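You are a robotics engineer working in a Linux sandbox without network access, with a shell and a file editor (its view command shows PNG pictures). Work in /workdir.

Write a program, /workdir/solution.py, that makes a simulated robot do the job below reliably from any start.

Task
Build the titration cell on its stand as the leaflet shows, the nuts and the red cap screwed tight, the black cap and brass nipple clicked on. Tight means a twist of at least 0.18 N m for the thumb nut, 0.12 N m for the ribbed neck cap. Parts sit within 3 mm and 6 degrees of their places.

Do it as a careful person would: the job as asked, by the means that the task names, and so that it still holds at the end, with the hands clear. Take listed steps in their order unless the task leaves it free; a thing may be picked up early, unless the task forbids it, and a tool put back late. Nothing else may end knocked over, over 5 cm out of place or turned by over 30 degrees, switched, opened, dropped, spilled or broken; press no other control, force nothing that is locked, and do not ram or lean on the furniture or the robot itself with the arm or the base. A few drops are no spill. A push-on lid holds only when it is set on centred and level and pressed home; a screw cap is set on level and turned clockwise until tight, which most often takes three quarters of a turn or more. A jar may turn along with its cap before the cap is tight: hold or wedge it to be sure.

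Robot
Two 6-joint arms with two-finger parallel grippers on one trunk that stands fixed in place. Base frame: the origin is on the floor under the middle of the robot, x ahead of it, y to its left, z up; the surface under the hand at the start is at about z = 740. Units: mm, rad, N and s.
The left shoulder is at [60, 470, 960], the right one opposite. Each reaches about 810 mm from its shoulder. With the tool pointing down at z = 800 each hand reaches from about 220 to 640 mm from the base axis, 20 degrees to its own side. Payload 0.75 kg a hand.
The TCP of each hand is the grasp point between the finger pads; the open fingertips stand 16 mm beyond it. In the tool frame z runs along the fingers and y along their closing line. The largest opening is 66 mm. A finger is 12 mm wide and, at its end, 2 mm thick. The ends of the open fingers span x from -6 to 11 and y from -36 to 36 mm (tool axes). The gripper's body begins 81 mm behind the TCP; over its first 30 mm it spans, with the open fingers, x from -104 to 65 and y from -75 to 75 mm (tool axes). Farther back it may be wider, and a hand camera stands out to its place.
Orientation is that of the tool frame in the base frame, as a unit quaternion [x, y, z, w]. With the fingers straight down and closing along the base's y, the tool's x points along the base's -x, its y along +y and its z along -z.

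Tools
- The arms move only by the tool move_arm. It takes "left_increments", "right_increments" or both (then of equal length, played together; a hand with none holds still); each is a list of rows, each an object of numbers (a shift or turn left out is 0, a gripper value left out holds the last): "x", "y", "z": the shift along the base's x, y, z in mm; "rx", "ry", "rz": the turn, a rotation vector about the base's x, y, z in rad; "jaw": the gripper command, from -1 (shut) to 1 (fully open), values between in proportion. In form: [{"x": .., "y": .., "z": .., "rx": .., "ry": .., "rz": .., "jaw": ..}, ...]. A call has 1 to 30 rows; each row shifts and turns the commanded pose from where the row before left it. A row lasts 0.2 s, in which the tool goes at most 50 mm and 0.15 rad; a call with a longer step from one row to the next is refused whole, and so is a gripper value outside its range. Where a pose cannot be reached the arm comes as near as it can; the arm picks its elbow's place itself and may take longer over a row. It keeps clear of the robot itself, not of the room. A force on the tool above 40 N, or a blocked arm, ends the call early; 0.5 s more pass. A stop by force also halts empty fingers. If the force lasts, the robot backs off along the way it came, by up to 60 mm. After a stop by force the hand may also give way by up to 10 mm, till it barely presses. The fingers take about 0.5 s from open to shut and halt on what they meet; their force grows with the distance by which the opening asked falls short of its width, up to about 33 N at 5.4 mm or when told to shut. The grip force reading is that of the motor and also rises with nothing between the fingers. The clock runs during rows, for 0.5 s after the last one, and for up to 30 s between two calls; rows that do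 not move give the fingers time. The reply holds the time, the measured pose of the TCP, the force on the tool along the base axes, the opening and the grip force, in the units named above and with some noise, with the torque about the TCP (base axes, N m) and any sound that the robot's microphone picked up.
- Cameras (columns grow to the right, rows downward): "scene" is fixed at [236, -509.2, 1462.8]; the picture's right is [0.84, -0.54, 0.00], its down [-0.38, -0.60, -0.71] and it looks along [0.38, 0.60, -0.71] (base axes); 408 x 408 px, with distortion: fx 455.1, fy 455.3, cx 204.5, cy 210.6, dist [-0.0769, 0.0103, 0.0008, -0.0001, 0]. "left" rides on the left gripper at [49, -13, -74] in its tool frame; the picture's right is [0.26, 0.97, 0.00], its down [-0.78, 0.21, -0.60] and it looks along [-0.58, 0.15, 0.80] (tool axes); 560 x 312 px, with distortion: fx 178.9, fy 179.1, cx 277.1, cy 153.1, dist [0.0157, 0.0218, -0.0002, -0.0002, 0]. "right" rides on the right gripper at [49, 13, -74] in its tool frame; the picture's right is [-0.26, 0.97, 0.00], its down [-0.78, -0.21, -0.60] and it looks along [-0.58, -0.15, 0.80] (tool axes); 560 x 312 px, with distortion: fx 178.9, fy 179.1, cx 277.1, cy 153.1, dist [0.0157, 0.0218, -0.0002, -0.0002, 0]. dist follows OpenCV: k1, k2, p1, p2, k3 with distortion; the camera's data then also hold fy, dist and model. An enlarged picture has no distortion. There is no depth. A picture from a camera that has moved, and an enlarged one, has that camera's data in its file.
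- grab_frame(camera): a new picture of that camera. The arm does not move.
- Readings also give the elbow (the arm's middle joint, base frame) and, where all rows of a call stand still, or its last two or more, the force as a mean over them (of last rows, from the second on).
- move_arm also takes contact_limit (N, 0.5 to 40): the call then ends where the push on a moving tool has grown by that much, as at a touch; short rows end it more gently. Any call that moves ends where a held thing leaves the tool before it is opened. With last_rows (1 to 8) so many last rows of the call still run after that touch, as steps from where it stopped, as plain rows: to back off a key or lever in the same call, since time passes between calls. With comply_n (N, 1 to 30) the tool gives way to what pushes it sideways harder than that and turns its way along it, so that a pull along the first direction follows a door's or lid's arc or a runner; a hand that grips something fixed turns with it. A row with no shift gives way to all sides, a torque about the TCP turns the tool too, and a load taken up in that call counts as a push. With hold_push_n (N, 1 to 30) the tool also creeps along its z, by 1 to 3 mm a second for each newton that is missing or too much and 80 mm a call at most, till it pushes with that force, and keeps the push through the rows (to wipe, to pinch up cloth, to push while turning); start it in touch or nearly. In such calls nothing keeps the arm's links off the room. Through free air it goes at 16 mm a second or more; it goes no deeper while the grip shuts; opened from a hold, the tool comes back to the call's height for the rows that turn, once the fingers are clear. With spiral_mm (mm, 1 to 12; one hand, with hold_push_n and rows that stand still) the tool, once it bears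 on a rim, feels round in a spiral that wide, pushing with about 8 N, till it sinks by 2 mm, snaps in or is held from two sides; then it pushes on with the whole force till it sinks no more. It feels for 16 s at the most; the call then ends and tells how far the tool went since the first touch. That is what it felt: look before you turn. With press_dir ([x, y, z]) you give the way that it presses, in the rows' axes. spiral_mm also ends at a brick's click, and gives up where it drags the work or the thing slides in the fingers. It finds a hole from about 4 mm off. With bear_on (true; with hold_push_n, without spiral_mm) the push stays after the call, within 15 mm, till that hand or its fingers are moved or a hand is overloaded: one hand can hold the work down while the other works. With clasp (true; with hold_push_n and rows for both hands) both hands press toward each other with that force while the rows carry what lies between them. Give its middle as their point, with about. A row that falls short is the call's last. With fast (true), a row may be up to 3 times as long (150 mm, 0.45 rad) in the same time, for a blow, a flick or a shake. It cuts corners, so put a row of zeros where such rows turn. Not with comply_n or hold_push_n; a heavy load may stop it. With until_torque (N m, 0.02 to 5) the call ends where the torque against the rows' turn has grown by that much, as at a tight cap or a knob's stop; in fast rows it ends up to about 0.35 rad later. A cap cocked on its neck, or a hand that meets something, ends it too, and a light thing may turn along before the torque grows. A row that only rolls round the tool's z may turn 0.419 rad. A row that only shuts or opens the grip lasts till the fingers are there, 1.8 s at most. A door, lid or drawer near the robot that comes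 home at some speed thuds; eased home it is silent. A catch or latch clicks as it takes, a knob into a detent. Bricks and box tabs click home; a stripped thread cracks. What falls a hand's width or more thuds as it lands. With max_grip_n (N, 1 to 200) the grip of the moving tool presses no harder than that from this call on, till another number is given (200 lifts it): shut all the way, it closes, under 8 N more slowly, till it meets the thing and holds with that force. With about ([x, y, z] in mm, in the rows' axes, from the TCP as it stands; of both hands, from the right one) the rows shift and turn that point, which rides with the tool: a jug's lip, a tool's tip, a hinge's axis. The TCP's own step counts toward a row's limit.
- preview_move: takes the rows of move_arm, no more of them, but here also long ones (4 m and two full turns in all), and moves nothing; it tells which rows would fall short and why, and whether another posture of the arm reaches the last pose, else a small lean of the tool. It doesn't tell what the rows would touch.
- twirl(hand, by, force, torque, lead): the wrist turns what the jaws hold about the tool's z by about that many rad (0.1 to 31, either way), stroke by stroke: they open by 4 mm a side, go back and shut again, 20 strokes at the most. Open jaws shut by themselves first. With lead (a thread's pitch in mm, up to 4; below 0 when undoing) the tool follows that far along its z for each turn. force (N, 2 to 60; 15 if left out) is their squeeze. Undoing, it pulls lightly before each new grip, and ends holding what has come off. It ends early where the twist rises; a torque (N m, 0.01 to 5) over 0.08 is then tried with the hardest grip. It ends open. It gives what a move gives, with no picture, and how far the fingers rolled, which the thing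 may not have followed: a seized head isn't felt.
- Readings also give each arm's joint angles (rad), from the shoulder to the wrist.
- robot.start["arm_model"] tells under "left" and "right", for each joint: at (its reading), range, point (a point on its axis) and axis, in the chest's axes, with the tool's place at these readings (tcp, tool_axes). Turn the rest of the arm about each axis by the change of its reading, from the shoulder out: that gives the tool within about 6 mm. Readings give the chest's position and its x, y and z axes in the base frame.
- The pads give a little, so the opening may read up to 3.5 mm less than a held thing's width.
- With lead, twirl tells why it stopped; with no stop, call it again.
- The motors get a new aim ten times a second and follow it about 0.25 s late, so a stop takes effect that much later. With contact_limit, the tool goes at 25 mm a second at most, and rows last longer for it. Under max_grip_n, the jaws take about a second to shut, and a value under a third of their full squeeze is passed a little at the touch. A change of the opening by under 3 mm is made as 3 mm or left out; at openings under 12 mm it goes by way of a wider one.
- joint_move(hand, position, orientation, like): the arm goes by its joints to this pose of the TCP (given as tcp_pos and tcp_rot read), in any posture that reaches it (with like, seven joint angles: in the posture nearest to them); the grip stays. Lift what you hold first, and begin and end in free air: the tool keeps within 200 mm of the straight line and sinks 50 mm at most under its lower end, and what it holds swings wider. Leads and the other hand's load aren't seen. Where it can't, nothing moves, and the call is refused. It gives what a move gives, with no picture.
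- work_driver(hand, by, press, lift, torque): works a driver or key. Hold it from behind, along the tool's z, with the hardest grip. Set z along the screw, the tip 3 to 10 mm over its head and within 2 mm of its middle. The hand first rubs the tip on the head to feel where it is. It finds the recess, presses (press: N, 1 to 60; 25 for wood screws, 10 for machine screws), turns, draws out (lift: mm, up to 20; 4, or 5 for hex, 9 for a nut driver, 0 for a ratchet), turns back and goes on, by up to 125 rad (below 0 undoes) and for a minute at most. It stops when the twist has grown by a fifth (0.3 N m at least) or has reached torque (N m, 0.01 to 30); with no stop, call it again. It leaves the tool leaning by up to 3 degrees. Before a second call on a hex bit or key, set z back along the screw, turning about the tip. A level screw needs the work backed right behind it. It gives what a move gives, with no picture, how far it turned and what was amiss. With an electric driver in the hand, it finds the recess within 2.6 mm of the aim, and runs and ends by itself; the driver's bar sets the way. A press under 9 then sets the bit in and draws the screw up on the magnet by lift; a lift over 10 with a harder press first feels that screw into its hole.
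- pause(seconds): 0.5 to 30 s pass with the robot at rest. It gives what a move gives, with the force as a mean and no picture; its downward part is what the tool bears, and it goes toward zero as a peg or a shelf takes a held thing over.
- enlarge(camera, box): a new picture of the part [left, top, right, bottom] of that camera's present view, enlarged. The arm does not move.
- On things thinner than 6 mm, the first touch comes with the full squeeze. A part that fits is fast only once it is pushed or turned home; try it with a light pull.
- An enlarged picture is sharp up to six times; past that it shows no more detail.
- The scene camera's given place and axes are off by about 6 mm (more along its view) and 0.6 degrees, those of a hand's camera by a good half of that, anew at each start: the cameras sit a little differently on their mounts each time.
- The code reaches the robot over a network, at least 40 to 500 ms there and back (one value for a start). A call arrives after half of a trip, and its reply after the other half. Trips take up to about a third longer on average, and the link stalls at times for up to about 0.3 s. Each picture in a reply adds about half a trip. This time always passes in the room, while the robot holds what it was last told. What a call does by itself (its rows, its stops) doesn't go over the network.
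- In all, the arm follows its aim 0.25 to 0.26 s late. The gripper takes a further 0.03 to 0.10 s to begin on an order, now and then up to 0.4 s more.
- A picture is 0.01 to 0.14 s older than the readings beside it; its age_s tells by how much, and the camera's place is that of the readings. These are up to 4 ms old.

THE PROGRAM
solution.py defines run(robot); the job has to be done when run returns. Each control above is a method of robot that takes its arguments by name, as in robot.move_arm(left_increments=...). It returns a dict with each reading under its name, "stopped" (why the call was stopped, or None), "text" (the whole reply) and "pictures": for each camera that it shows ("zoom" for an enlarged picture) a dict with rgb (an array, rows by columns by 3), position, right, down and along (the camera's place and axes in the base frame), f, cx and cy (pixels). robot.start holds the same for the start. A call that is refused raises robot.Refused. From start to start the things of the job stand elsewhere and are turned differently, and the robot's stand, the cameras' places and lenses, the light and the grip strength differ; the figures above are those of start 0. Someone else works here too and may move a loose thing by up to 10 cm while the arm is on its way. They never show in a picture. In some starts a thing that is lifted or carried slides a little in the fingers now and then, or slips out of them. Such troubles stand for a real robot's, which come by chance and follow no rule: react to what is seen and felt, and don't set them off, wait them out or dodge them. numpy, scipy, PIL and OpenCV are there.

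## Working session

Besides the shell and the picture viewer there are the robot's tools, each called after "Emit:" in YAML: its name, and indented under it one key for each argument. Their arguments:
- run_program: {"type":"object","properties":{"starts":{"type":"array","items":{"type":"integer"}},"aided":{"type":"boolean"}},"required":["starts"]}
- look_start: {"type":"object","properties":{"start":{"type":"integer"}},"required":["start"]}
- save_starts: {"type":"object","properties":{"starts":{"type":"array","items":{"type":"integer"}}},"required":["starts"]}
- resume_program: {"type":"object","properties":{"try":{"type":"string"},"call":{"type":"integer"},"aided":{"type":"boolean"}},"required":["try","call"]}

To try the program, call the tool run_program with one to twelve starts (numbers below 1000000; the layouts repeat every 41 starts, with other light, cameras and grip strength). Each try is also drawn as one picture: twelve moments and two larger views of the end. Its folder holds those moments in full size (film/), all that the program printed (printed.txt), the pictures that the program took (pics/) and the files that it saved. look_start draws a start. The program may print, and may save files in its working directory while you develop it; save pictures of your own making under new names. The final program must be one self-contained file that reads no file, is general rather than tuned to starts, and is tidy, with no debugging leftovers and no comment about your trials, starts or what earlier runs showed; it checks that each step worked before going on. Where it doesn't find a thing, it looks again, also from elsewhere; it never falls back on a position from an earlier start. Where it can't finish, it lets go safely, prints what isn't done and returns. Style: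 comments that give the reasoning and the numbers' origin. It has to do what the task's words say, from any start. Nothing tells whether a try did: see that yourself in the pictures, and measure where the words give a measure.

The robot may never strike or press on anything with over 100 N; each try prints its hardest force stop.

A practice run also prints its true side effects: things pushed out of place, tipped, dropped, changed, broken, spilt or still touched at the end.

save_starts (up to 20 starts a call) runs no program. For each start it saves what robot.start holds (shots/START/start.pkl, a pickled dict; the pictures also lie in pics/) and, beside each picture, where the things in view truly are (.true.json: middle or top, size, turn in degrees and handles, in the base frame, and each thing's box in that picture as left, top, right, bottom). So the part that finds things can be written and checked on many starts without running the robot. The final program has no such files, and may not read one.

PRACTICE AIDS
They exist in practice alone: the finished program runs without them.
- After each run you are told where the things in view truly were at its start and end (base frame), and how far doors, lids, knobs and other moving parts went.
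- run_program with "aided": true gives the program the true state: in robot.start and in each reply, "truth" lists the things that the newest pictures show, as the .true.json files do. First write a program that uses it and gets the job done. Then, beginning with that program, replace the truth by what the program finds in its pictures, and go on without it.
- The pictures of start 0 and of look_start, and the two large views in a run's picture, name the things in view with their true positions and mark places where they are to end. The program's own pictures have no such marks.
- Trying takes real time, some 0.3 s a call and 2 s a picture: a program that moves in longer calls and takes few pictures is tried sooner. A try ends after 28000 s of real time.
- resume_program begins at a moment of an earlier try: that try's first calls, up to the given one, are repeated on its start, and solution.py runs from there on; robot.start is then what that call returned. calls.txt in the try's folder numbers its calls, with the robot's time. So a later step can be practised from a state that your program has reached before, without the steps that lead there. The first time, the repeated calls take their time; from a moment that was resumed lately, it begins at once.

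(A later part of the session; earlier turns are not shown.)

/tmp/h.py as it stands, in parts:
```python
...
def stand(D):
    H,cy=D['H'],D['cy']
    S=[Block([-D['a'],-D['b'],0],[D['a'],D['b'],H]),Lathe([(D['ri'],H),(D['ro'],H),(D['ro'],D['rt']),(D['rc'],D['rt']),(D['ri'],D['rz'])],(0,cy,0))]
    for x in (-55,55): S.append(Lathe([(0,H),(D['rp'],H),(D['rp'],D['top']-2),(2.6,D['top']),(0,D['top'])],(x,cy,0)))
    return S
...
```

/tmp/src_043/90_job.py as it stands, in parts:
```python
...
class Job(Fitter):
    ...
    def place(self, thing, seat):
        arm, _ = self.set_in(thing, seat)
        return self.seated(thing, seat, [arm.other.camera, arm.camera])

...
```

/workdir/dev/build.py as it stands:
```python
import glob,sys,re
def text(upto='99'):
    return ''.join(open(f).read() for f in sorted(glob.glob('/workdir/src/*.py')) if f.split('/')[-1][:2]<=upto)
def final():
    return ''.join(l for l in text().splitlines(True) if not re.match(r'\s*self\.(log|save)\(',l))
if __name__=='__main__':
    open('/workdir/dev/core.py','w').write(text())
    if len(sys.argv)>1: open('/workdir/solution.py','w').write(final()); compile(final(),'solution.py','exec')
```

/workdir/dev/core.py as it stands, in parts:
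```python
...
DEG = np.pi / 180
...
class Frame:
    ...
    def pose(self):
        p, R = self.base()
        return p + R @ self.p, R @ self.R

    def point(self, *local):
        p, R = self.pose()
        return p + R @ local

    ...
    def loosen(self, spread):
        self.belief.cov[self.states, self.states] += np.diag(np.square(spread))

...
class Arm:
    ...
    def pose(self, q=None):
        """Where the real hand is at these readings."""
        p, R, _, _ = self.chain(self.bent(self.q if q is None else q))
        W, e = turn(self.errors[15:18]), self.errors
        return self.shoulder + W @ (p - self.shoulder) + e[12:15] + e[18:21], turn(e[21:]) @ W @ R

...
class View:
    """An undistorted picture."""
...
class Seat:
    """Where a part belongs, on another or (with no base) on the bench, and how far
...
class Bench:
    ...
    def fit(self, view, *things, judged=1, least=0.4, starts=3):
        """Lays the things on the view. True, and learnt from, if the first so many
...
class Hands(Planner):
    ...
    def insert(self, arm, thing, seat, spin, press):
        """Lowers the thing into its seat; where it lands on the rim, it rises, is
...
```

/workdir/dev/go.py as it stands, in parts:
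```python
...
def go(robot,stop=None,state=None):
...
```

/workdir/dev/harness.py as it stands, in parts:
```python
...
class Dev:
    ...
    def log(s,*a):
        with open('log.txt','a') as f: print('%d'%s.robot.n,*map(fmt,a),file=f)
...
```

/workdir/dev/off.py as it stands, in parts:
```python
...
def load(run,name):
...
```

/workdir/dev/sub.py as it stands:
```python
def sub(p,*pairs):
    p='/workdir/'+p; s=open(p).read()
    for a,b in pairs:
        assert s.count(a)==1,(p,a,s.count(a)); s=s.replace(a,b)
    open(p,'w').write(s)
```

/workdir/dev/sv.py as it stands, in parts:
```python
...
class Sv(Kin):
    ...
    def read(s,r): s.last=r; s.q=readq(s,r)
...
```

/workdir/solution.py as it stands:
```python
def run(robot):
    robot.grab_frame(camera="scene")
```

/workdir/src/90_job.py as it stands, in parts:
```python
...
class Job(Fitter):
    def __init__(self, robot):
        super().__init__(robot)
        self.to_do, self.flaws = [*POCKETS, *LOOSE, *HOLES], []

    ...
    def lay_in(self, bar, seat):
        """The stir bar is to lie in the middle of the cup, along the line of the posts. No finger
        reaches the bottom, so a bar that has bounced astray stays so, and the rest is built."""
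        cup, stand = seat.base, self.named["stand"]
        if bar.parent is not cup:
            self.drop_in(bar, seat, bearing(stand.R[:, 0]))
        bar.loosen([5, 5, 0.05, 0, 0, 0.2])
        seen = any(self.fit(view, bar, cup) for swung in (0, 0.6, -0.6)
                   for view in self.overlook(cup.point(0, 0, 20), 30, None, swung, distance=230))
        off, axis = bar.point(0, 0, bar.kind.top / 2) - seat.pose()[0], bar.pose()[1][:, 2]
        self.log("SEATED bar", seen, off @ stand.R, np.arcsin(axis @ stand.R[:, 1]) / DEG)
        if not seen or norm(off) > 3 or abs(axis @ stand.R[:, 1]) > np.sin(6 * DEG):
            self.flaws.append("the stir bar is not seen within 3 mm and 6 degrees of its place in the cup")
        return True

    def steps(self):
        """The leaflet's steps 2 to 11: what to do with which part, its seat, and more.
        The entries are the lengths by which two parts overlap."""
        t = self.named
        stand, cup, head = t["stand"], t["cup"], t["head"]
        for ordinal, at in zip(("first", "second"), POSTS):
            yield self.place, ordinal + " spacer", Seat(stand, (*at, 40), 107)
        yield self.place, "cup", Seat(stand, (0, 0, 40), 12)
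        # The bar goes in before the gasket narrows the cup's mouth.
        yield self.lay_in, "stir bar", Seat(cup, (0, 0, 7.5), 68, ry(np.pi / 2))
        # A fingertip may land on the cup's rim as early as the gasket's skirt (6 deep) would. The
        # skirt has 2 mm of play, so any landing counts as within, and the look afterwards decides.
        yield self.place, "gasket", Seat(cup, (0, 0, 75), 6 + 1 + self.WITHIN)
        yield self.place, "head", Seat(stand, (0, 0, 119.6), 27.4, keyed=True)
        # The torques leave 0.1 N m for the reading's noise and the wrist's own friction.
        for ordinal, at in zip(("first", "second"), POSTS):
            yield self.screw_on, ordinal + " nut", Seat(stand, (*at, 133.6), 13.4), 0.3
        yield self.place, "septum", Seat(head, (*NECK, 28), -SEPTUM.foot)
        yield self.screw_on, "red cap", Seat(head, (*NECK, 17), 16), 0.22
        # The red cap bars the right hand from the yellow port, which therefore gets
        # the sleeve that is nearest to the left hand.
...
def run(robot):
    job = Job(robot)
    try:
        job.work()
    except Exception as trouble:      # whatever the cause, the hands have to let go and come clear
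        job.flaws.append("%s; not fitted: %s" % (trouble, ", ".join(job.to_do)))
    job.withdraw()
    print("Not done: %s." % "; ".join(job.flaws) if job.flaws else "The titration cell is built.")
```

```bash
cd /workdir && cp /tmp/final_100.py solution.py; cat dev/harness.py; cat dev/offl.py | head -40; ls runs/082_start248
```

```text
import sys,pickle,os,time
sys.path.insert(0,'/workdir/dev')
import core
from core import *
from kin import Log,truth
np.set_printoptions(precision=1,suppress=True,linewidth=200)
def fmt(a): return '%.2f'%a if isinstance(a,(float,np.floating)) else str(a)
def overlay(view,fit,label):
    sc=1.25; im=cv2.resize(view.image.clip(0,255).astype(np.uint8),None,fx=sc,fy=sc,interpolation=cv2.INTER_CUBIC)
    for (P,T),col in zip(fit.outlines(fit.twist),[(255,0,255)]+[(0,255,0)]*30):
        for u in view.project(P): cv2.circle(im,tuple(np.round(((u+.5)*sc-.5)*16).astype(int)),12,col,-1,cv2.LINE_AA,4)
    cv2.putText(im,label,(3,im.shape[0]-6),0,.5,(255,255,0),1,cv2.LINE_AA); return im
class Dev:
    nfit=0
    def log(s,*a):
        with open('log.txt','a') as f: print('%d'%s.robot.n,*map(fmt,a),file=f)
    def save(s,name):
        r=s.robot; objs=[s,s.scene,*s.arms,*[a.camera for a in s.arms]]
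        for o in objs: o.robot=None
        pickle.dump(s,open('state_%s.pkl'%name,'wb'))
        for o in objs: o.robot=r
        s.log('SAVED',name,'call',r.n)
def restore(path,robot,n=0):
    s=pickle.load(open(path,'rb')); r=Log(robot); r.n=n
    for o in [s,s.scene,*s.arms,*[a.camera for a in s.arms]]: o.robot=r
    for a in s.arms:
        if a.side+'_tcp_pos' in robot.start: a.note(robot.start)
    return s
_run=Fit.run
def run(f,*a,**k):
    t=time.time(); _run(f,*a,**k); r=f.view.camera.robot; Dev.nfit+=1; os.makedirs('fits',exist_ok=True)
    label='%d.%d %s %s %s %s'%(r.n,Dev.nfit,f.view.camera.name,f.things[0].name,' '.join('%.2f'%x for x in f.support[:4]),f.count[:4])
    cv2.imwrite('fits/%04d_%03d.jpg'%(r.n,Dev.nfit),overlay(f.view,f,label)[...,::-1])
    with open('log.txt','a') as o: print(label,'d',f.twist[:3],f.twist[3:6]/DEG,'%.2fs'%(time.time()-t),file=o)
    return f
Fit.run=run

_call=Arm.call
def call(a,name,**k):
    r=_call(a,name,**k)
    if a.aim is not None and not r['stopped']:
        with open('loads.txt','a') as f: print(a.sign,*a.aim.round(5),*a.q.round(5),*r[a.side+'_ft_force'],*r[a.side+'_torque'],file=f)
    for l in r['text'].split('\n'):
        if not l.startswith(('left_','right_','chest','time_s','left joints','right joints')):
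            with open('log.txt','a') as f: print(a.robot.n,'TEXT',l,file=f)
    return r
Arm.call=call
import sys,os; sys.path.insert(0,'/workdir/dev'); os.makedirs('/tmp/w',exist_ok=True); os.chdir('/tmp/w')
import build; open('/workdir/dev/core.py','w').write(build.text())
from aid import *
class Dummy:
    start={'pictures':{}}; Refused=Exception
calls.txt
film
film.png
fits
loads.txt
log.pkl
log.txt
pics
printed.txt
solution.py
state_bead_tube.pkl
state_bead_tube_over.pkl
state_black_cap.pkl
state_black_cap_over.pkl
state_cup.pkl
state_cup_over.pkl
state_first_nut.pkl
state_first_nut_over.pkl
state_first_sleeve.pkl
state_first_sleeve_over.pkl
state_first_spacer.pkl
state_first_spacer_over.pkl
state_gas_inlet.pkl
state_gas_inlet_over.pkl
state_gasket.pkl
state_gasket_over.pkl
state_generator.pkl
state_generator_over.pkl
state_head.pkl
state_head_over.pkl
state_indicator.pkl
state_indicator_over.pkl
state_lost.pkl
state_nipple.pkl
state_nipple_over.pkl
state_red_cap.pkl
state_red_cap_over.pkl
state_second_nut.pkl
state_second_nut_over.pkl
state_second_sleeve.pkl
state_second_sleeve_over.pkl
state_second_spacer.pkl
state_second_spacer_over.pkl
state_septum.pkl
state_septum_over.pkl
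state_stand.pkl
state_stir_bar.pkl
state_stopper.pkl
state_stopper_over.pkl
state_survey.pkl
state_third_sleeve.pkl
state_third_sleeve_over.pkl
```

```bash
cd /workdir && cat src/60_bench.py
```

```text
# ----------------------------------------------------------------------------
# The bench: what stands where, how a hand gets somewhere, where to look from.
# ----------------------------------------------------------------------------

# The play of a part in a pocket or a hole.
SLOT_SPREAD = [0.6, 0.6, 0.2, 0.015, 0.015, 0]


def compose(a, b):
    return a[0] + a[1] @ b[0], a[1] @ b[1]


def inverse(a):
    return -a[0] @ a[1], a[1].T


def raised(pose, height):
    return pose[0] + height * EZ, pose[1]


def backed(pose, length):
    """A hand drawn back along its fingers."""
    return pose[0] - length * pose[1][:, 2], pose[1]


class Seat:
    """Where a part belongs, on another or (with no base) on the bench, and how far
    above that it comes free. keyed: it may not be turned about the vertical.
    play: by how much the fingers open there."""

    def __init__(self, base, at, entry, R=np.eye(3), keyed=False, play=8.0):
        self.base, self.at, self.entry, self.R = base, np.array(at, float), entry, R
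        self.keyed, self.play = keyed, play

    def pose(self, spin=0.0):
        p, R = self.base.pose() if self.base else (np.zeros(3), np.eye(3))
        return p + R @ self.at, rz(bearing(R[:, 0]) + spin) @ self.R


class Room:
    """What one hand, and what it carries, has to keep clear of. alone: for planning a
    place of work, which the other arm will leave.  berth: more room round all things."""
    # The robot keeps its arms apart, and off its trunk (which ends at x = 160), by
    # their readings; these may be 25 mm off.
    ARMS_APART, TRUNK = 25, 170

    def __init__(self, bench, arm, skip=(), also=(), alone=False, berth=0):
        self.arm, self.berth, self.trunk = arm, berth, self.TRUNK + 15 * alone
        things = [t for t in bench.things if t not in skip]
        self.standing = [t.body() for t in things if not t.rides_on(arm)]
        self.other = [] if alone else arm.other.bodies() + list(also)
        self.cargo = [t.kind.skin @ t.R.T + t.p for t in things if t.parent is arm]

    def left(self, q, gap=None, far=25.0):
        """The clearance at these joint readings, if it is under `far`."""
        arm, aside = self.arm, EY * (self.arm.gap if gap is None else gap) / 2
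        p, R = arm.pose(q)
        P = np.vstack([FINGER_SKIN + aside, FINGER_SKIN * [1, -1, 1] - aside, PALM_SKIN, *self.cargo]) @ R.T + p
        forearm = np.linspace(*arm.chain(arm.bent(q))[3][2:4], 8)
        far = min(far, P[:, 2].min() - TABLE, P[:, 0].min() - self.trunk)
        for bodies, extra in ((self.standing, self.berth), (self.other, self.ARMS_APART)):
            for body in bodies:
                if norm(body.middle - p) < body.size + 280:
                    far = body.clearance(P, far + extra) - extra
                if body.corners[:, 2].max() > forearm[:, 2].min() - 100:
                    far = body.clearance(forearm, far + extra + LINK.radius) - extra - LINK.radius
        return far


class Bench:
    def __init__(self, robot):
        self.robot, self.belief = robot, Belief()
        self.named, self.things = {}, []      # all things, and those whose place is known
        self.left, self.right = self.arms = [Arm(robot, self.belief, side) for side in ("left", "right")]
        self.left.other, self.right.other = self.right, self.left
        self.scene = Camera(robot, self.belief, "scene", self.arms)
        for arm in self.arms:
            arm.camera = Camera(robot, self.belief, arm.side, self.arms, arm)
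            arm.anchor()

    def add(self, name, kind, home=None):
        """A thing in its pocket or hole, or else about the middle of the bench."""
        thing = self.named[name] = Thing(self.belief, name, kind, home)
        thing.put(*((home.base, home.at) if home else (None, (480, 50, TABLE))), np.eye(3), SLOT_SPREAD)
        return thing

    def family(self, thing):
        return [t for t in self.named.values() if t.rides_on(thing)]

    # --- moving ---

    def rest(self, arm):
        """High up at its own side, clear of the other arm's work."""
        return arm.solve(np.array([330, -arm.sign * 330, 1020.0]), tool(arm.sign * 0.5, 0.2))

    def shaft(self, arm, room, q):
        """Ways straight up from a posture, by rising height, that are no tighter than it."""
        ways, start, spare = [[q]], arm.pose(q), room.left(q)
        least = min(max(spare - 2.5, min(spare - 1, -1.5)), 12)
        for height in (30, 60, 100, 150, 210):
            last = arm.pose(ways[-1][-1])
            # Where the arm is too short to rise straight, the hand draws back as it rises.
            for back in (0, 20, 50):
                goal = last[0] + back * unit(arm.shoulder - last[0]) * [1, 1, 0]
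                leg = arm.line(last, (np.r_[goal[:2], start[0][2] + height], start[1]), 12)
                if leg and min(room.left(s) for s in leg) > least:
                    ways.append(ways[-1] + leg)
                    break
            else:
                break
        return ways

    def back_out(self, arm, room):
        """A short move out of a tight place, in the direction that gains the most room."""
        p, R = arm.pose()
        legs = [arm.line((p, R), (p + 25 * unit(way), R), 6)
                for way in itertools.product((0, -1, 1), (0, -1, 1), (1, 0)) if any(way)]
        if any(legs) and room.left(arm.q) < 12:
            arm.follow(max(filter(None, legs), key=lambda leg: np.mean([room.left(q) for q in leg])), learn=0)

    def go(self, arm, goal, jaw=None):
        """Up as far as need be, across with 18 mm to spare, and down to the goal."""
        if goal is None:
            raise Hitch("the %s hand cannot reach its goal" % arm.side)
        room, best = Room(self, arm), (2.0, None)
        gap = max(arm.gap, jaw or 0)

        def routes():
            yield [arm.q], [], [goal]
            ups, downs = self.shaft(arm, room, arm.q), self.shaft(arm, room, goal)
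            pairs = sorted(itertools.product(ups, downs), key=lambda pair: len(pair[0]) + len(pair[1]))
            yield from ((up, [], down) for up, down in pairs[1:])
            yield from ((up, [self.rest(arm)], down) for up, down in pairs)

        for up, via, down in routes():
            stops, spare = [up[-1], *via, down[-1]], 18.0
            across = [q for a, b in zip(stops, stops[1:]) for q in arm.joint_path(a, b, 25)]
            for q in [up[-1], *across[::-1]]:
                spare = room.left(q, gap, spare)
                if spare <= best[0]:
                    break
            else:
                best = spare, (up, across, down)
                if spare >= 18:
                    break
        if best[1] is None:
            self.back_out(arm, room)
            raise Hitch("the %s arm has no free way" % arm.side)
        up, across, down = best[1]
        if len(up) > 1:
            arm.follow(up[1:], learn=0)
        arm.follow(arm.eased(across), jaw=jaw)
        if len(down) > 1:
            arm.follow(arm.eased(down[-2::-1]))

    def park(self, arm):
        if abs(arm.q - self.rest(arm)).max() > 0.1:
            self.go(arm, self.rest(arm))

    # --- looking ---

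    def blockers(self, view, skip=()):
        return view.hands + [t.body() for t in self.things if t not in skip]

    def vantage(self, arm, target, bodies, radius, unlike=(), also=(), near=190):
        """Goes where its camera sees most of the bodies within `radius` of the
        target, from a side unlike the given sight lines. False if nowhere."""
        room, camera, options = Room(self, arm, also=also), arm.camera, []
        jaw = None if arm.held else OPENING
        blockers = [b for b in room.standing + room.other[:5] if norm(b.middle - target) < b.size + 250]
        sight = camera.R @ SIGHT
        for swung, tilt, distance in itertools.product(
                (0, -0.35, 0.35, -0.7, 0.7), (0.2, 0.45, 0.7, 0.9, 1.1), (near, near + 45, near + 100)):
            R = tool(bearing(target - arm.shoulder) + swung, tilt)
            q = arm.solve(target - R @ (camera.p + sight * distance), R)
            if q is not None:
                novelty = min([norm(np.cross(R @ sight, unit(line))) for line in unlike] + [0.9])
                worth = novelty * np.sin(1.2 * tilt + 0.6) * (near / distance) ** 0.5 - 0.02 * arm.strain(q)
                options.append((worth - 0.03 * abs(q - arm.q).max(), q, target - R @ sight * distance))
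        best, best_q = 0.0, None
        for worth, q, eye in sorted(options, key=lambda option: -option[0]):
            if worth > best and room.left(q, jaw) >= 22:
                share = 1.0
                for body in bodies:
                    P, _, N = body.edges(eye, 2 + radius / 10)
                    P = (P + 0.05 * N + 0.8 * unit(eye - P))[norm(P - target) < radius]
                    P = P[~body.hides(eye, P)]
                    count = len(P)
                    for blocker in blockers:
                        P = P[~blocker.hides(eye, P)]
                    share *= (len(P) + 1) / (count + 1)
                if worth * share > best:
                    best, best_q = worth * share, q
        if best_q is not None:
            self.go(arm, best_q, jaw)
        return best_q is not None

    def fit(self, view, *things, judged=1, least=0.4, starts=3):
        """Lays the things on the view. True, and learnt from, if the first so many
        show edges along at least this share of their outline."""
        view.refresh()
        fit = Fit(view, things, self.blockers(view, things)).run(starts)
        count = fit.count[:judged]
        good = count.sum() >= 12 and fit.support[:judged] @ count > least * count.sum()
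        if good:
            fit.accept()
        return good

    def try_out(self, view, thing, guesses, spread):
        """Fits a thing from the best of some guesses (parent, p, R). True if it is there."""
        def merit(guess):
            thing.put(*guess, spread)
            fit = Fit(view, [thing], self.blockers(view, [thing])).run(2)
            # By chance, an outline lies on some edge along about a third of its length.
            return (fit.support[0] - 0.35) * fit.count[0]

        view.refresh()
        thing.put(*max(guesses, key=merit), spread)
        return self.fit(view, thing, least=0.48)
```

```bash
cd /workdir && grep -n "^class Camera" -A75 src/50_vision.py | head -150; grep -n "^class View" -A40 src/50_vision.py; grep -n "def overlook" -A32 src/70_find.py; cat dev/kin.py | head -50
```

```text
16:class Camera(Frame):
17-    def __init__(self, robot, belief, name, arms, arm=None):
18-        picture = robot.start["pictures"][name]
19-        p, R = self.given(picture)
20-        # The spreads are the task's figures for how the mounts differ.
21-        spread = [6, 6, 8, 0.01, 0.01, 0.01]
22-        if arm:
23-            p0, R0, _, _ = arm.chain(arm.q)
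24-            p, R, spread = (p - p0) @ R0, R0.T @ R, [3, 3, 3, 0.006, 0.006, 0.006]
25-        super().__init__(belief, arm, p, R, spread)
26-        self.robot, self.name, self.arms, self.mount = robot, name, arms, (p, R)
27-        self.lens = picture["f"], np.array([picture["cx"], picture["cy"]]), picture["dist"][:2]
28-        self.size = np.array(picture["rgb"].shape[1::-1])
29-
30-    @staticmethod
31-    def given(picture):
32-        axes = np.array([picture["right"], picture["down"], picture["along"]]).T
33-        return np.array(picture["position"], float), Rotation.from_matrix(axes).as_matrix()
34-
35-    def pixels(self, P, pose=None):
36-        """Where points lie in the whole, distorted picture."""
37-        (p, R), (f, centre, (k1, k2)) = pose or self.pose(), self.lens
38-        X = (P - p) @ R
39-        x = np.clip(X[..., :2] / np.maximum(X[..., 2:], 1), -3, 3)
40-        rr = np.minimum((x * x).sum(-1, keepdims=True), 3)
41-        return f * x * (1 + k1 * rr + k2 * rr * rr) + centre
42-
43-    def shoot(self, P=None, margin=0.0):
44-        """A view enlarged round the points and a margin (mm), or else the whole."""
45-        low, high = np.zeros(2), self.size.astype(float)
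46-        if P is not None:
47-            u = np.clip(self.pixels(P), 0, self.size)
48-            extra = margin * self.lens[0] / norm(P.mean(0) - self.pose()[0])
49-            # Beyond six times a picture shows no more.
50-            half = self.size * np.clip(((np.ptp(u, axis=0) + 2 * extra) / self.size).max(), 1 / 6, 1) / 2
51-            middle = np.clip((u.min(0) + u.max(0)) / 2, half, self.size - half)
52-            low, high = np.maximum(middle - half, 0), np.minimum(middle + half, self.size)
53-        picture = self.robot.enlarge(camera=self.name, box=[*low.tolist(), *high.tolist()])["pictures"]["zoom"]
54-        if self.parent:
55-            # The arm may have crept since it was read; the picture tells by how much.
56-            p, R = self.given(picture)
57-            R = R @ self.mount[1].T
58-            self.parent.q = self.parent.sharpened(self.parent.q, p - R @ self.mount[0], R)
59-        return View(self, picture)
60-
61-
62-class View:
63-    """An undistorted picture."""
64-
65-    def __init__(self, camera, picture):
66-        self.camera, self.f = camera, picture["f"]
67-        self.centre = np.array([picture["cx"], picture["cy"]])
68-        self.image = cv2.GaussianBlur(picture["rgb"].astype(np.float32), (0, 0), 0.8)
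69-        self.size = np.array(self.image.shape[1::-1])
70-        self.hands = [body for arm in camera.arms for body in arm.bodies()[:2 if arm is camera.parent else None]]
71-        self.maps = None
72-        self.refresh()
73-
74-    def refresh(self):
75-        self.eye, self.axes = self.camera.pose()
76-
77-    def project(self, P):
78-        X = (P - self.eye) @ self.axes
79-        return self.f * X[..., :2] / np.maximum(X[..., 2:], 1e-3) + self.centre
80-
81-    def hit(self, u, z):
82-        """Where the sight lines through pixels come down to the height z."""
83-        rays = (u - self.centre) / self.f @ self.axes.T[:2] + self.axes[:, 2]
84-        return self.eye + rays * ((z - self.eye[2]) / np.minimum(rays[..., 2], -0.1))[..., None]
85-
86-    def scale(self):
87-        """Pixels to a mm on the bench."""
88-        return self.f / norm(self.hit(self.size / 2, TABLE) - self.eye)
89-
90-    def inside(self, u, margin=3):
91-        return ((u > margin) & (u < self.size - 1 - margin)).all(-1)
62:class View:
63-    """An undistorted picture."""
64-
65-    def __init__(self, camera, picture):
66-        self.camera, self.f = camera, picture["f"]
67-        self.centre = np.array([picture["cx"], picture["cy"]])
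68-        self.image = cv2.GaussianBlur(picture["rgb"].astype(np.float32), (0, 0), 0.8)
69-        self.size = np.array(self.image.shape[1::-1])
70-        self.hands = [body for arm in camera.arms for body in arm.bodies()[:2 if arm is camera.parent else None]]
71-        self.maps = None
72-        self.refresh()
73-
74-    def refresh(self):
75-        self.eye, self.axes = self.camera.pose()
76-
77-    def project(self, P):
78-        X = (P - self.eye) @ self.axes
79-        return self.f * X[..., :2] / np.maximum(X[..., 2:], 1e-3) + self.centre
80-
81-    def hit(self, u, z):
82-        """Where the sight lines through pixels come down to the height z."""
83-        rays = (u - self.centre) / self.f @ self.axes.T[:2] + self.axes[:, 2]
84-        return self.eye + rays * ((z - self.eye[2]) / np.minimum(rays[..., 2], -0.1))[..., None]
85-
86-    def scale(self):
87-        """Pixels to a mm on the bench."""
88-        return self.f / norm(self.hit(self.size / 2, TABLE) - self.eye)
89-
90-    def inside(self, u, margin=3):
91-        return ((u > margin) & (u < self.size - 1 - margin)).all(-1)
92-
93-    def across(self, P, T):
94-        """The direction, in the picture, across edges with these tangents."""
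95-        return unit(self.project(P + 0.05 * T) - self.project(P))[..., ::-1] * [1, -1]
96-
97-    def rates(self, P, n, about):
98-        """How a shift, and a turn round `about`, move the points along n (px)."""
99-        X = (P - self.eye) @ self.axes
100-        g = (np.c_[n, -(n * X[:, :2]).sum(1) / X[:, 2]] * self.f / X[:, 2:]) @ self.axes.T
101-        return np.c_[g, np.cross(P - about, g)]
102-
40:    def overlook(self, target, margin=105, arm=None, swung=0.0, tilt=0.15, roll=0.0, distance=330):
41-        """Views from high above, as steep as the arm's reach allows: one, or none."""
42-        arm = arm or (self.left if target[1] > 0 else self.right)
43-        camera, tilts = arm.camera, np.r_[np.arange(tilt, 1.0, 0.15), np.arange(tilt, -0.5, -0.15)[1:]]
44-        with contextlib.suppress(Hitch):
45-            self.park(arm.other)
46-            room = Room(self, arm)
47-            for tilt in tilts:
48-                R = tool(bearing(target - arm.shoulder) + swung, tilt, roll)
49-                q = arm.solve(target - R @ (camera.p + camera.R @ SIGHT * distance), R)
50-                if arm.strain(q) < 4 and room.left(q, OPENING) >= 22:
51-                    self.go(arm, q, OPENING)
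52-                    return [camera.shoot(target[None], margin)]
53-        return []
54-
55-    def taken(self, kind, pose, depth):
56-        """True if a thing could not lie there: so deep within another, or where one like it is."""
57-        surface, middle = kind.skin @ pose[1].T + pose[0], Body(kind.solids, *pose).middle
58-        return any(t.body().clearance(surface, 0) < -depth or t.kind is kind and norm(t.body().middle - middle) < 15
59-                   for t in self.things)
60-
61-    def borrowed(self, view, body):
62-        """The share of an outline that runs within 1.5 mm of those of known things, where edges prove nothing."""
63-        sight = unit(body.middle - view.eye)
64-        near = [b for b in (t.body() for t in self.things)
65-                if norm(np.cross(b.middle - view.eye, sight)) < b.size + body.size]
66-        own, *known = [view.project(view.outline(b, [o for o in near if o is not b])[0]) for b in [body] + near]
67-        apart = norm(own[:, None] - np.vstack([own[:0], *known])).min(1, initial=np.inf)
68-        return (apart < max(1.5 * view.scale(), 4)).sum() / (len(own) + 1)
69-
70-    def settle(self, thing, family, view, p, R, propped=False):
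71-        """How well the thing, and what stands in it, can be made to fit from this guess."""
72-        thing.put(None, p, R, PROPPED_SPREAD if propped else [4, 4, 1, 0.01, 0.01, 0.04])
import numpy as np, pickle
from scipy.spatial.transform import Rotation as Rot
def rx(a): c,s=np.cos(a),np.sin(a); return np.array([[1,0,0],[0,c,-s],[0,s,c]])
def ry(a): c,s=np.cos(a),np.sin(a); return np.array([[c,0,s],[0,1,0],[-s,0,c]])
def rz(a): c,s=np.cos(a),np.sin(a); return np.array([[c,-s,0],[s,c,0],[0,0,1]])
UP=305.85; FORE=300.0; HAND=199.8; BEND=0.19597
EZ=np.array([0,0,1.])
def wrap(a): return (a+np.pi)%(2*np.pi)-np.pi
class Kin:
    def __init__(s,side,start):
        s.side=side; s.s=1 if side=='right' else -1
        m=start['arm_model'][side]
        s.S=np.array(m['point'][1])+start['chest position']
        s.q0=np.delete(m['at'],2); s.lim=np.delete(m['range'],2,0)
    def fk(s,q,full=False):
        A=rz(s.s*q[0]); E=s.S+A@ry(q[1]+BEND)@EZ*UP
        B=A@ry(q[1]+q[2]); W=E+B@EZ*FORE
        C=B@rz(s.s*q[3]); R=C@ry(q[4])@rz(s.s*q[5]); p=W+R[:,2]*HAND
        if not full: return p,R
        ax=np.array([s.s*EZ,A[:,1],A[:,1],s.s*B[:,2],C[:,1],s.s*R[:,2]])
        pt=np.array([s.S,s.S,E,W,W,W])
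        J=np.vstack([np.cross(ax,p-pt).T,ax.T])
        return p,R,J,E,W
    def ik(s,p,R,near=None):
        W=p-R[:,2]*HAND-s.S; r=np.hypot(W[0],W[1]); d=np.linalg.norm(W)
        c=(d*d-UP*UP-FORE*FORE)/(2*UP*FORE)
        if c>0.9995: return None
        e=np.arccos(c); az=np.arctan2(W[1],W[0])
        a=np.arctan2(r,W[2])-np.arctan2(FORE*np.sin(e),UP+FORE*np.cos(e))
        M=(rz(az)@ry(a+e)).T@R
        q5=np.arccos(np.clip(M[2,2],-1,1)); q4=np.arctan2(M[1,2],M[0,2]); q6=np.arctan2(M[2,1],-M[2,0])
        q=np.array([s.s*az,a-BEND,e+BEND,s.s*q4,q5,s.s*q6])
        if abs(q[3])>np.pi/2: q[3]=wrap(q[3]+np.pi); q[4]=-q[4]; q[5]=wrap(q[5]+np.pi)
        return q
def tool(az,tilt,roll=0.):
    """fingers pointing down, swung out by tilt toward azimuth az"""
    return rz(az)@ry(np.pi-tilt)@rz(roll)
class Log:
    def __init__(s,robot):
        s.r=robot; s.start=robot.start; s.Refused=robot.Refused; s.n=0; s.f=open('log.pkl','wb'); s.note={}
        s.dump('start',{},robot.start)
    def dump(s,name,k,r):
        d={a:b for a,b in r.items() if a not in('pictures',)}
        d['pictures']={c:{a:b for a,b in p.items() if a!='rgb'} for c,p in r.get('pictures',{}).items()}
        pickle.dump((s.n,name,k,d,dict(s.note)),s.f); s.f.flush()
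    def __getattr__(s,name):
        def f(**k):
            s.n+=1
            r=getattr(s.r,name)(**k); s.dump(name,k,r); return r
        return f
```

```bash
cd /workdir && cat > dev/barturn.py <<'E'
import sys,glob,json; sys.path.insert(0,'/workdir/dev')
from offl import *
from go import *
class R0: n=0
for d in sorted(glob.glob('/workdir/runs/0[78]*_*/state_gasket.pkl')):
    d=os.path.dirname(d); s=open(d+'/log.txt').read()
    if 'SEATED bar True' not in s or 'SAVED gasket call' not in s: continue
    try: g=pickle.load(open(d+'/state_gasket.pkl','rb'))
    except Exception as e: continue
    for o in [g,g.scene,*g.arms,*[a.camera for a in g.arms]]: o.robot=R0
    n=int(re.findall(r'SAVED gasket call (\d+)',s)[-1]); takes=s.count('grasped gasket')
    side=re.findall(r'(left|right) gasket',s.split('SAVED gasket call')[0])[-1]
    f=open(d+'/log.pkl','rb')
    k=0
    while True:
        rec=pickle.load(f); k+='zoom' in rec[3]['pictures']
        if rec[0]==n: break
    pic=rec[3]['pictures']['zoom']
    F=sorted(glob.glob(d+'/pics/*_zoom.png'),key=lambda f:int(f.split('/')[-1].split('_')[0]))
    if len(F)<k: continue
    pic['rgb']=cv2.imread(F[k-1])[...,::-1]
    cam=getattr(g,side).camera; view=View(cam,pic); bar,cup,stand=g.named['stir bar'],g.named['cup'],g.named['stand']
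    before=bar.pose()[1][:,2].copy(); pb=bar.point(0,0,12.5)
    bar.loosen([2,2,0.05,0,0,0.15]); ok=g.fit(view,bar)
    ax=bar.pose()[1][:,2]
    print(d[-12:],takes,int(ok),'%.1f -> %.1f'%(np.arcsin(before@stand.R[:,1])/DEG,np.arcsin(ax@stand.R[:,1])/DEG),(bar.point(0,0,12.5)-pb)[:2],end='\n' if takes>1 else ' | ')
E
python3 dev/barturn.py 2>&1 | tail -30
```

```text
071_start164 1 1 -0.1 -> 1.1 [ 0.1 -0.2] | 071_start165 1 1 0.4 -> 2.3 [0.3 0.7] | 071_start166 2 1 -0.4 -> 1.6 [0.7 1.2]
071_start167 1 0 0.6 -> 0.6 [0. 0.] | 071_start168 1 1 0.1 -> 0.5 [-0.2  0.7] | 071_start169 3 1 -0.4 -> -0.5 [0.9 0.3]
071_start170 1 1 -0.7 -> -0.2 [-0.9 -0.5] | 071_start171 1 1 0.7 -> 6.2 [ 0.2 -0.2] | 071_start172 2 1 -0.2 -> -0.4 [-1.1 -0.2]
071_start173 1 1 -3.3 -> -3.4 [-1.5 -0.3] | 071_start174 2 1 1.9 -> 0.4 [-1.2  0. ]
071_start175 2 1 0.2 -> -0.2 [-0.8  0.4]
072_start171 1 1 -0.8 -> 1.5 [-0.4  0.2] | 072_start173 1 1 0.7 -> -1.1 [-0.4  0.6] | 072_start174 2 1 1.3 -> 1.2 [-0.1 -0.2]
072_start175 1 1 -0.2 -> -3.1 [-0.7  0. ] | 072_start176 1 1 -0.0 -> -1.7 [0.2 0.2] | 072_start177 1 1 -1.6 -> 1.6 [-0.7  0.2] | 072_start178 2 1 0.5 -> 1.6 [-0.2  0.3]
072_start179 1 1 0.5 -> -1.0 [0.1 0. ] | 072_start181 2 1 0.8 -> -0.4 [0.3 0.7]
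072_start182 1 1 -1.0 -> 2.3 [ 0.2 -0.4] | 072_start183 1 1 -0.6 -> -1.2 [-0.4 -0.2] | /076_start20 1 1 -0.0 -> 1.1 [-1.3 -1.3] | /076_start21 1 1 -0.8 -> 1.5 [0.6 0.3] | /076_start22 1 1 0.0 -> 1.1 [-0.   0.1] | /076_start23 2 1 0.6 -> 3.9 [-1.   0.2]
/076_start24 1 1 -0.4 -> -0.9 [-0.4 -0.3] | /076_start25 1 1 18.2 -> 19.3 [0.4 1.5] | /076_start26 1 1 0.3 -> 1.8 [-0.8  0.2] | /076_start27 1 1 -0.4 -> -2.1 [-0.5 -0.1] | /076_start28 1 1 -0.5 -> 0.3 [-1.2  0.3] | /076_start29 1 1 0.5 -> 0.8 [0.4 1.1] | 080_start213 2 1 0.4 -> 1.8 [0.4 0.2]
080_start221 1 1 0.1 -> -1.5 [-0.4 -1. ] | 080_start222 2 1 0.9 -> -2.6 [-0.1  1.5]
080_start223 2 1 0.3 -> -3.8 [-1.1 -0.6]
080_start224 1 1 -1.0 -> -4.9 [0.  0.4] | 080_start225 1 1 0.2 -> -3.6 [-0.7 -0.7] | 080_start226 1 0 0.2 -> 0.2 [0. 0.] | 080_start227 2 1 -0.1 -> 1.5 [0.5 0.5]
080_start228 2 1 -0.1 -> -2.4 [ 0.6 -0.3]
080_start229 1 1 0.0 -> 0.0 [-0.4  0.7] | 080_start230 1 1 -0.1 -> -2.3 [0.  0.1] | 080_start231 1 1 0.1 -> 2.1 [0.1 0.8] | 082_start246 1 1 -0.2 -> 1.8 [-0.3  1.2] | 082_start247 1 1 0.6 -> 1.4 [0.3 0.2] | 082_start248 4 0 -0.7 -> -0.7 [0. 0.]
082_start249 1 1 -0.0 -> -2.0 [-1.2  0.3] | 082_start250 1 1 2.1 -> 2.4 [ 0.4 -0.3] | 082_start251 1 1 -0.2 -> -3.2 [-1.1 -0.3] | 082_start252 1 1 -0.2 -> 0.8 [0.3 1. ] | 082_start253 1 1 1.0 -> 0.6 [-0.8 -0.3] | 082_start254 2 1 -0.0 -> -2.3 [-0.3  0. ]
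082_start255 1 1 -0.7 -> 0.2 [-0.4 -0.2] | 082_start257 1 1 -0.9 -> -4.8 [0.7 0.6] | 089_start265 2 1 -1.1 -> -2.1 [-0.2 -0.4]
089_start267 2 1 0.2 -> 1.4 [ 0.3 -0.2]
089_start269 3 0 4.9 -> 4.9 [0. 0.]
089_start271 3 1 -0.2 -> -2.2 [1.6 0. ]
089_start272 2 1 1.3 -> -1.3 [-0.7  0. ]
```

```bash
cd /workdir && tail -8 src/90_job.py && python3 - <<'E'
import sys; sys.path.insert(0,'dev')
from sub import sub
sub('src/90_job.py',
('self.to_do, self.flaws = [*POCKETS, *LOOSE, *HOLES], []','self.to_do, self.flaws = [*POCKETS, *LOOSE, *HOLES], set()'),
('''            self.flaws.append("the stir bar is not seen within 3 mm and 6 degrees of its place in the cup")
        return True
''','''            self.flaws.add("the stir bar is not seen within 3 mm and 6 degrees of its place in the cup")
        return True

    def seal(self, gasket, seat, bed):
        """Fitting the gasket may turn the cup, so the bar gets another look before the head hides it."""
        return self.place(gasket, seat) and self.lay_in(self.named["stir bar"], bed)
'''),
('''        yield self.lay_in, "stir bar", Seat(cup, (0, 0, 7.5), 68, ry(np.pi / 2))
''','''        bed = Seat(cup, (0, 0, 7.5), 68, ry(np.pi / 2))
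        yield self.lay_in, "stir bar", bed
'''),
('''yield self.place, "gasket", Seat(cup, (0, 0, 75), 6 + 1 + self.WITHIN)''','''yield self.seal, "gasket", Seat(cup, (0, 0, 75), 6 + 1 + self.WITHIN), bed'''),
('job.flaws.append("%s; not fitted','job.flaws.add("%s; not fitted'))
E
grep -n "flaws" src/*.py dev/go.py
```

```text
def run(robot):
    job = Job(robot)
    try:
        job.work()
    except Exception as trouble:      # whatever the cause, the hands have to let go and come clear
        job.flaws.append("%s; not fitted: %s" % (trouble, ", ".join(job.to_do)))
    job.withdraw()
    print("Not done: %s." % "; ".join(job.flaws) if job.flaws else "The titration cell is built.")
src/90_job.py:10:        self.to_do, self.flaws = [*POCKETS, *LOOSE, *HOLES], set()
src/90_job.py:194:            self.flaws.add("the stir bar is not seen within 3 mm and 6 degrees of its place in the cup")
src/90_job.py:264:        job.flaws.add("%s; not fitted: %s" % (trouble, ", ".join(job.to_do)))
src/90_job.py:266:    print("Not done: %s." % "; ".join(job.flaws) if job.flaws else "The titration cell is built.")
dev/go.py:34:    if not hasattr(g,'flaws'): g.flaws=[]
dev/go.py:35:    try: g.work(); print('ALL DONE',g.flaws)
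```

```bash
cd /workdir && sed -i "s/g.flaws=\[\]/g.flaws=set()/" dev/go.py && python3 dev/build.py && cat > solution.py <<'E'
import sys; sys.path.insert(0,'/workdir/dev')
from go import *
def run(robot): print(go(robot,'gasket').flaws)
E
```

```text
(no output)
```

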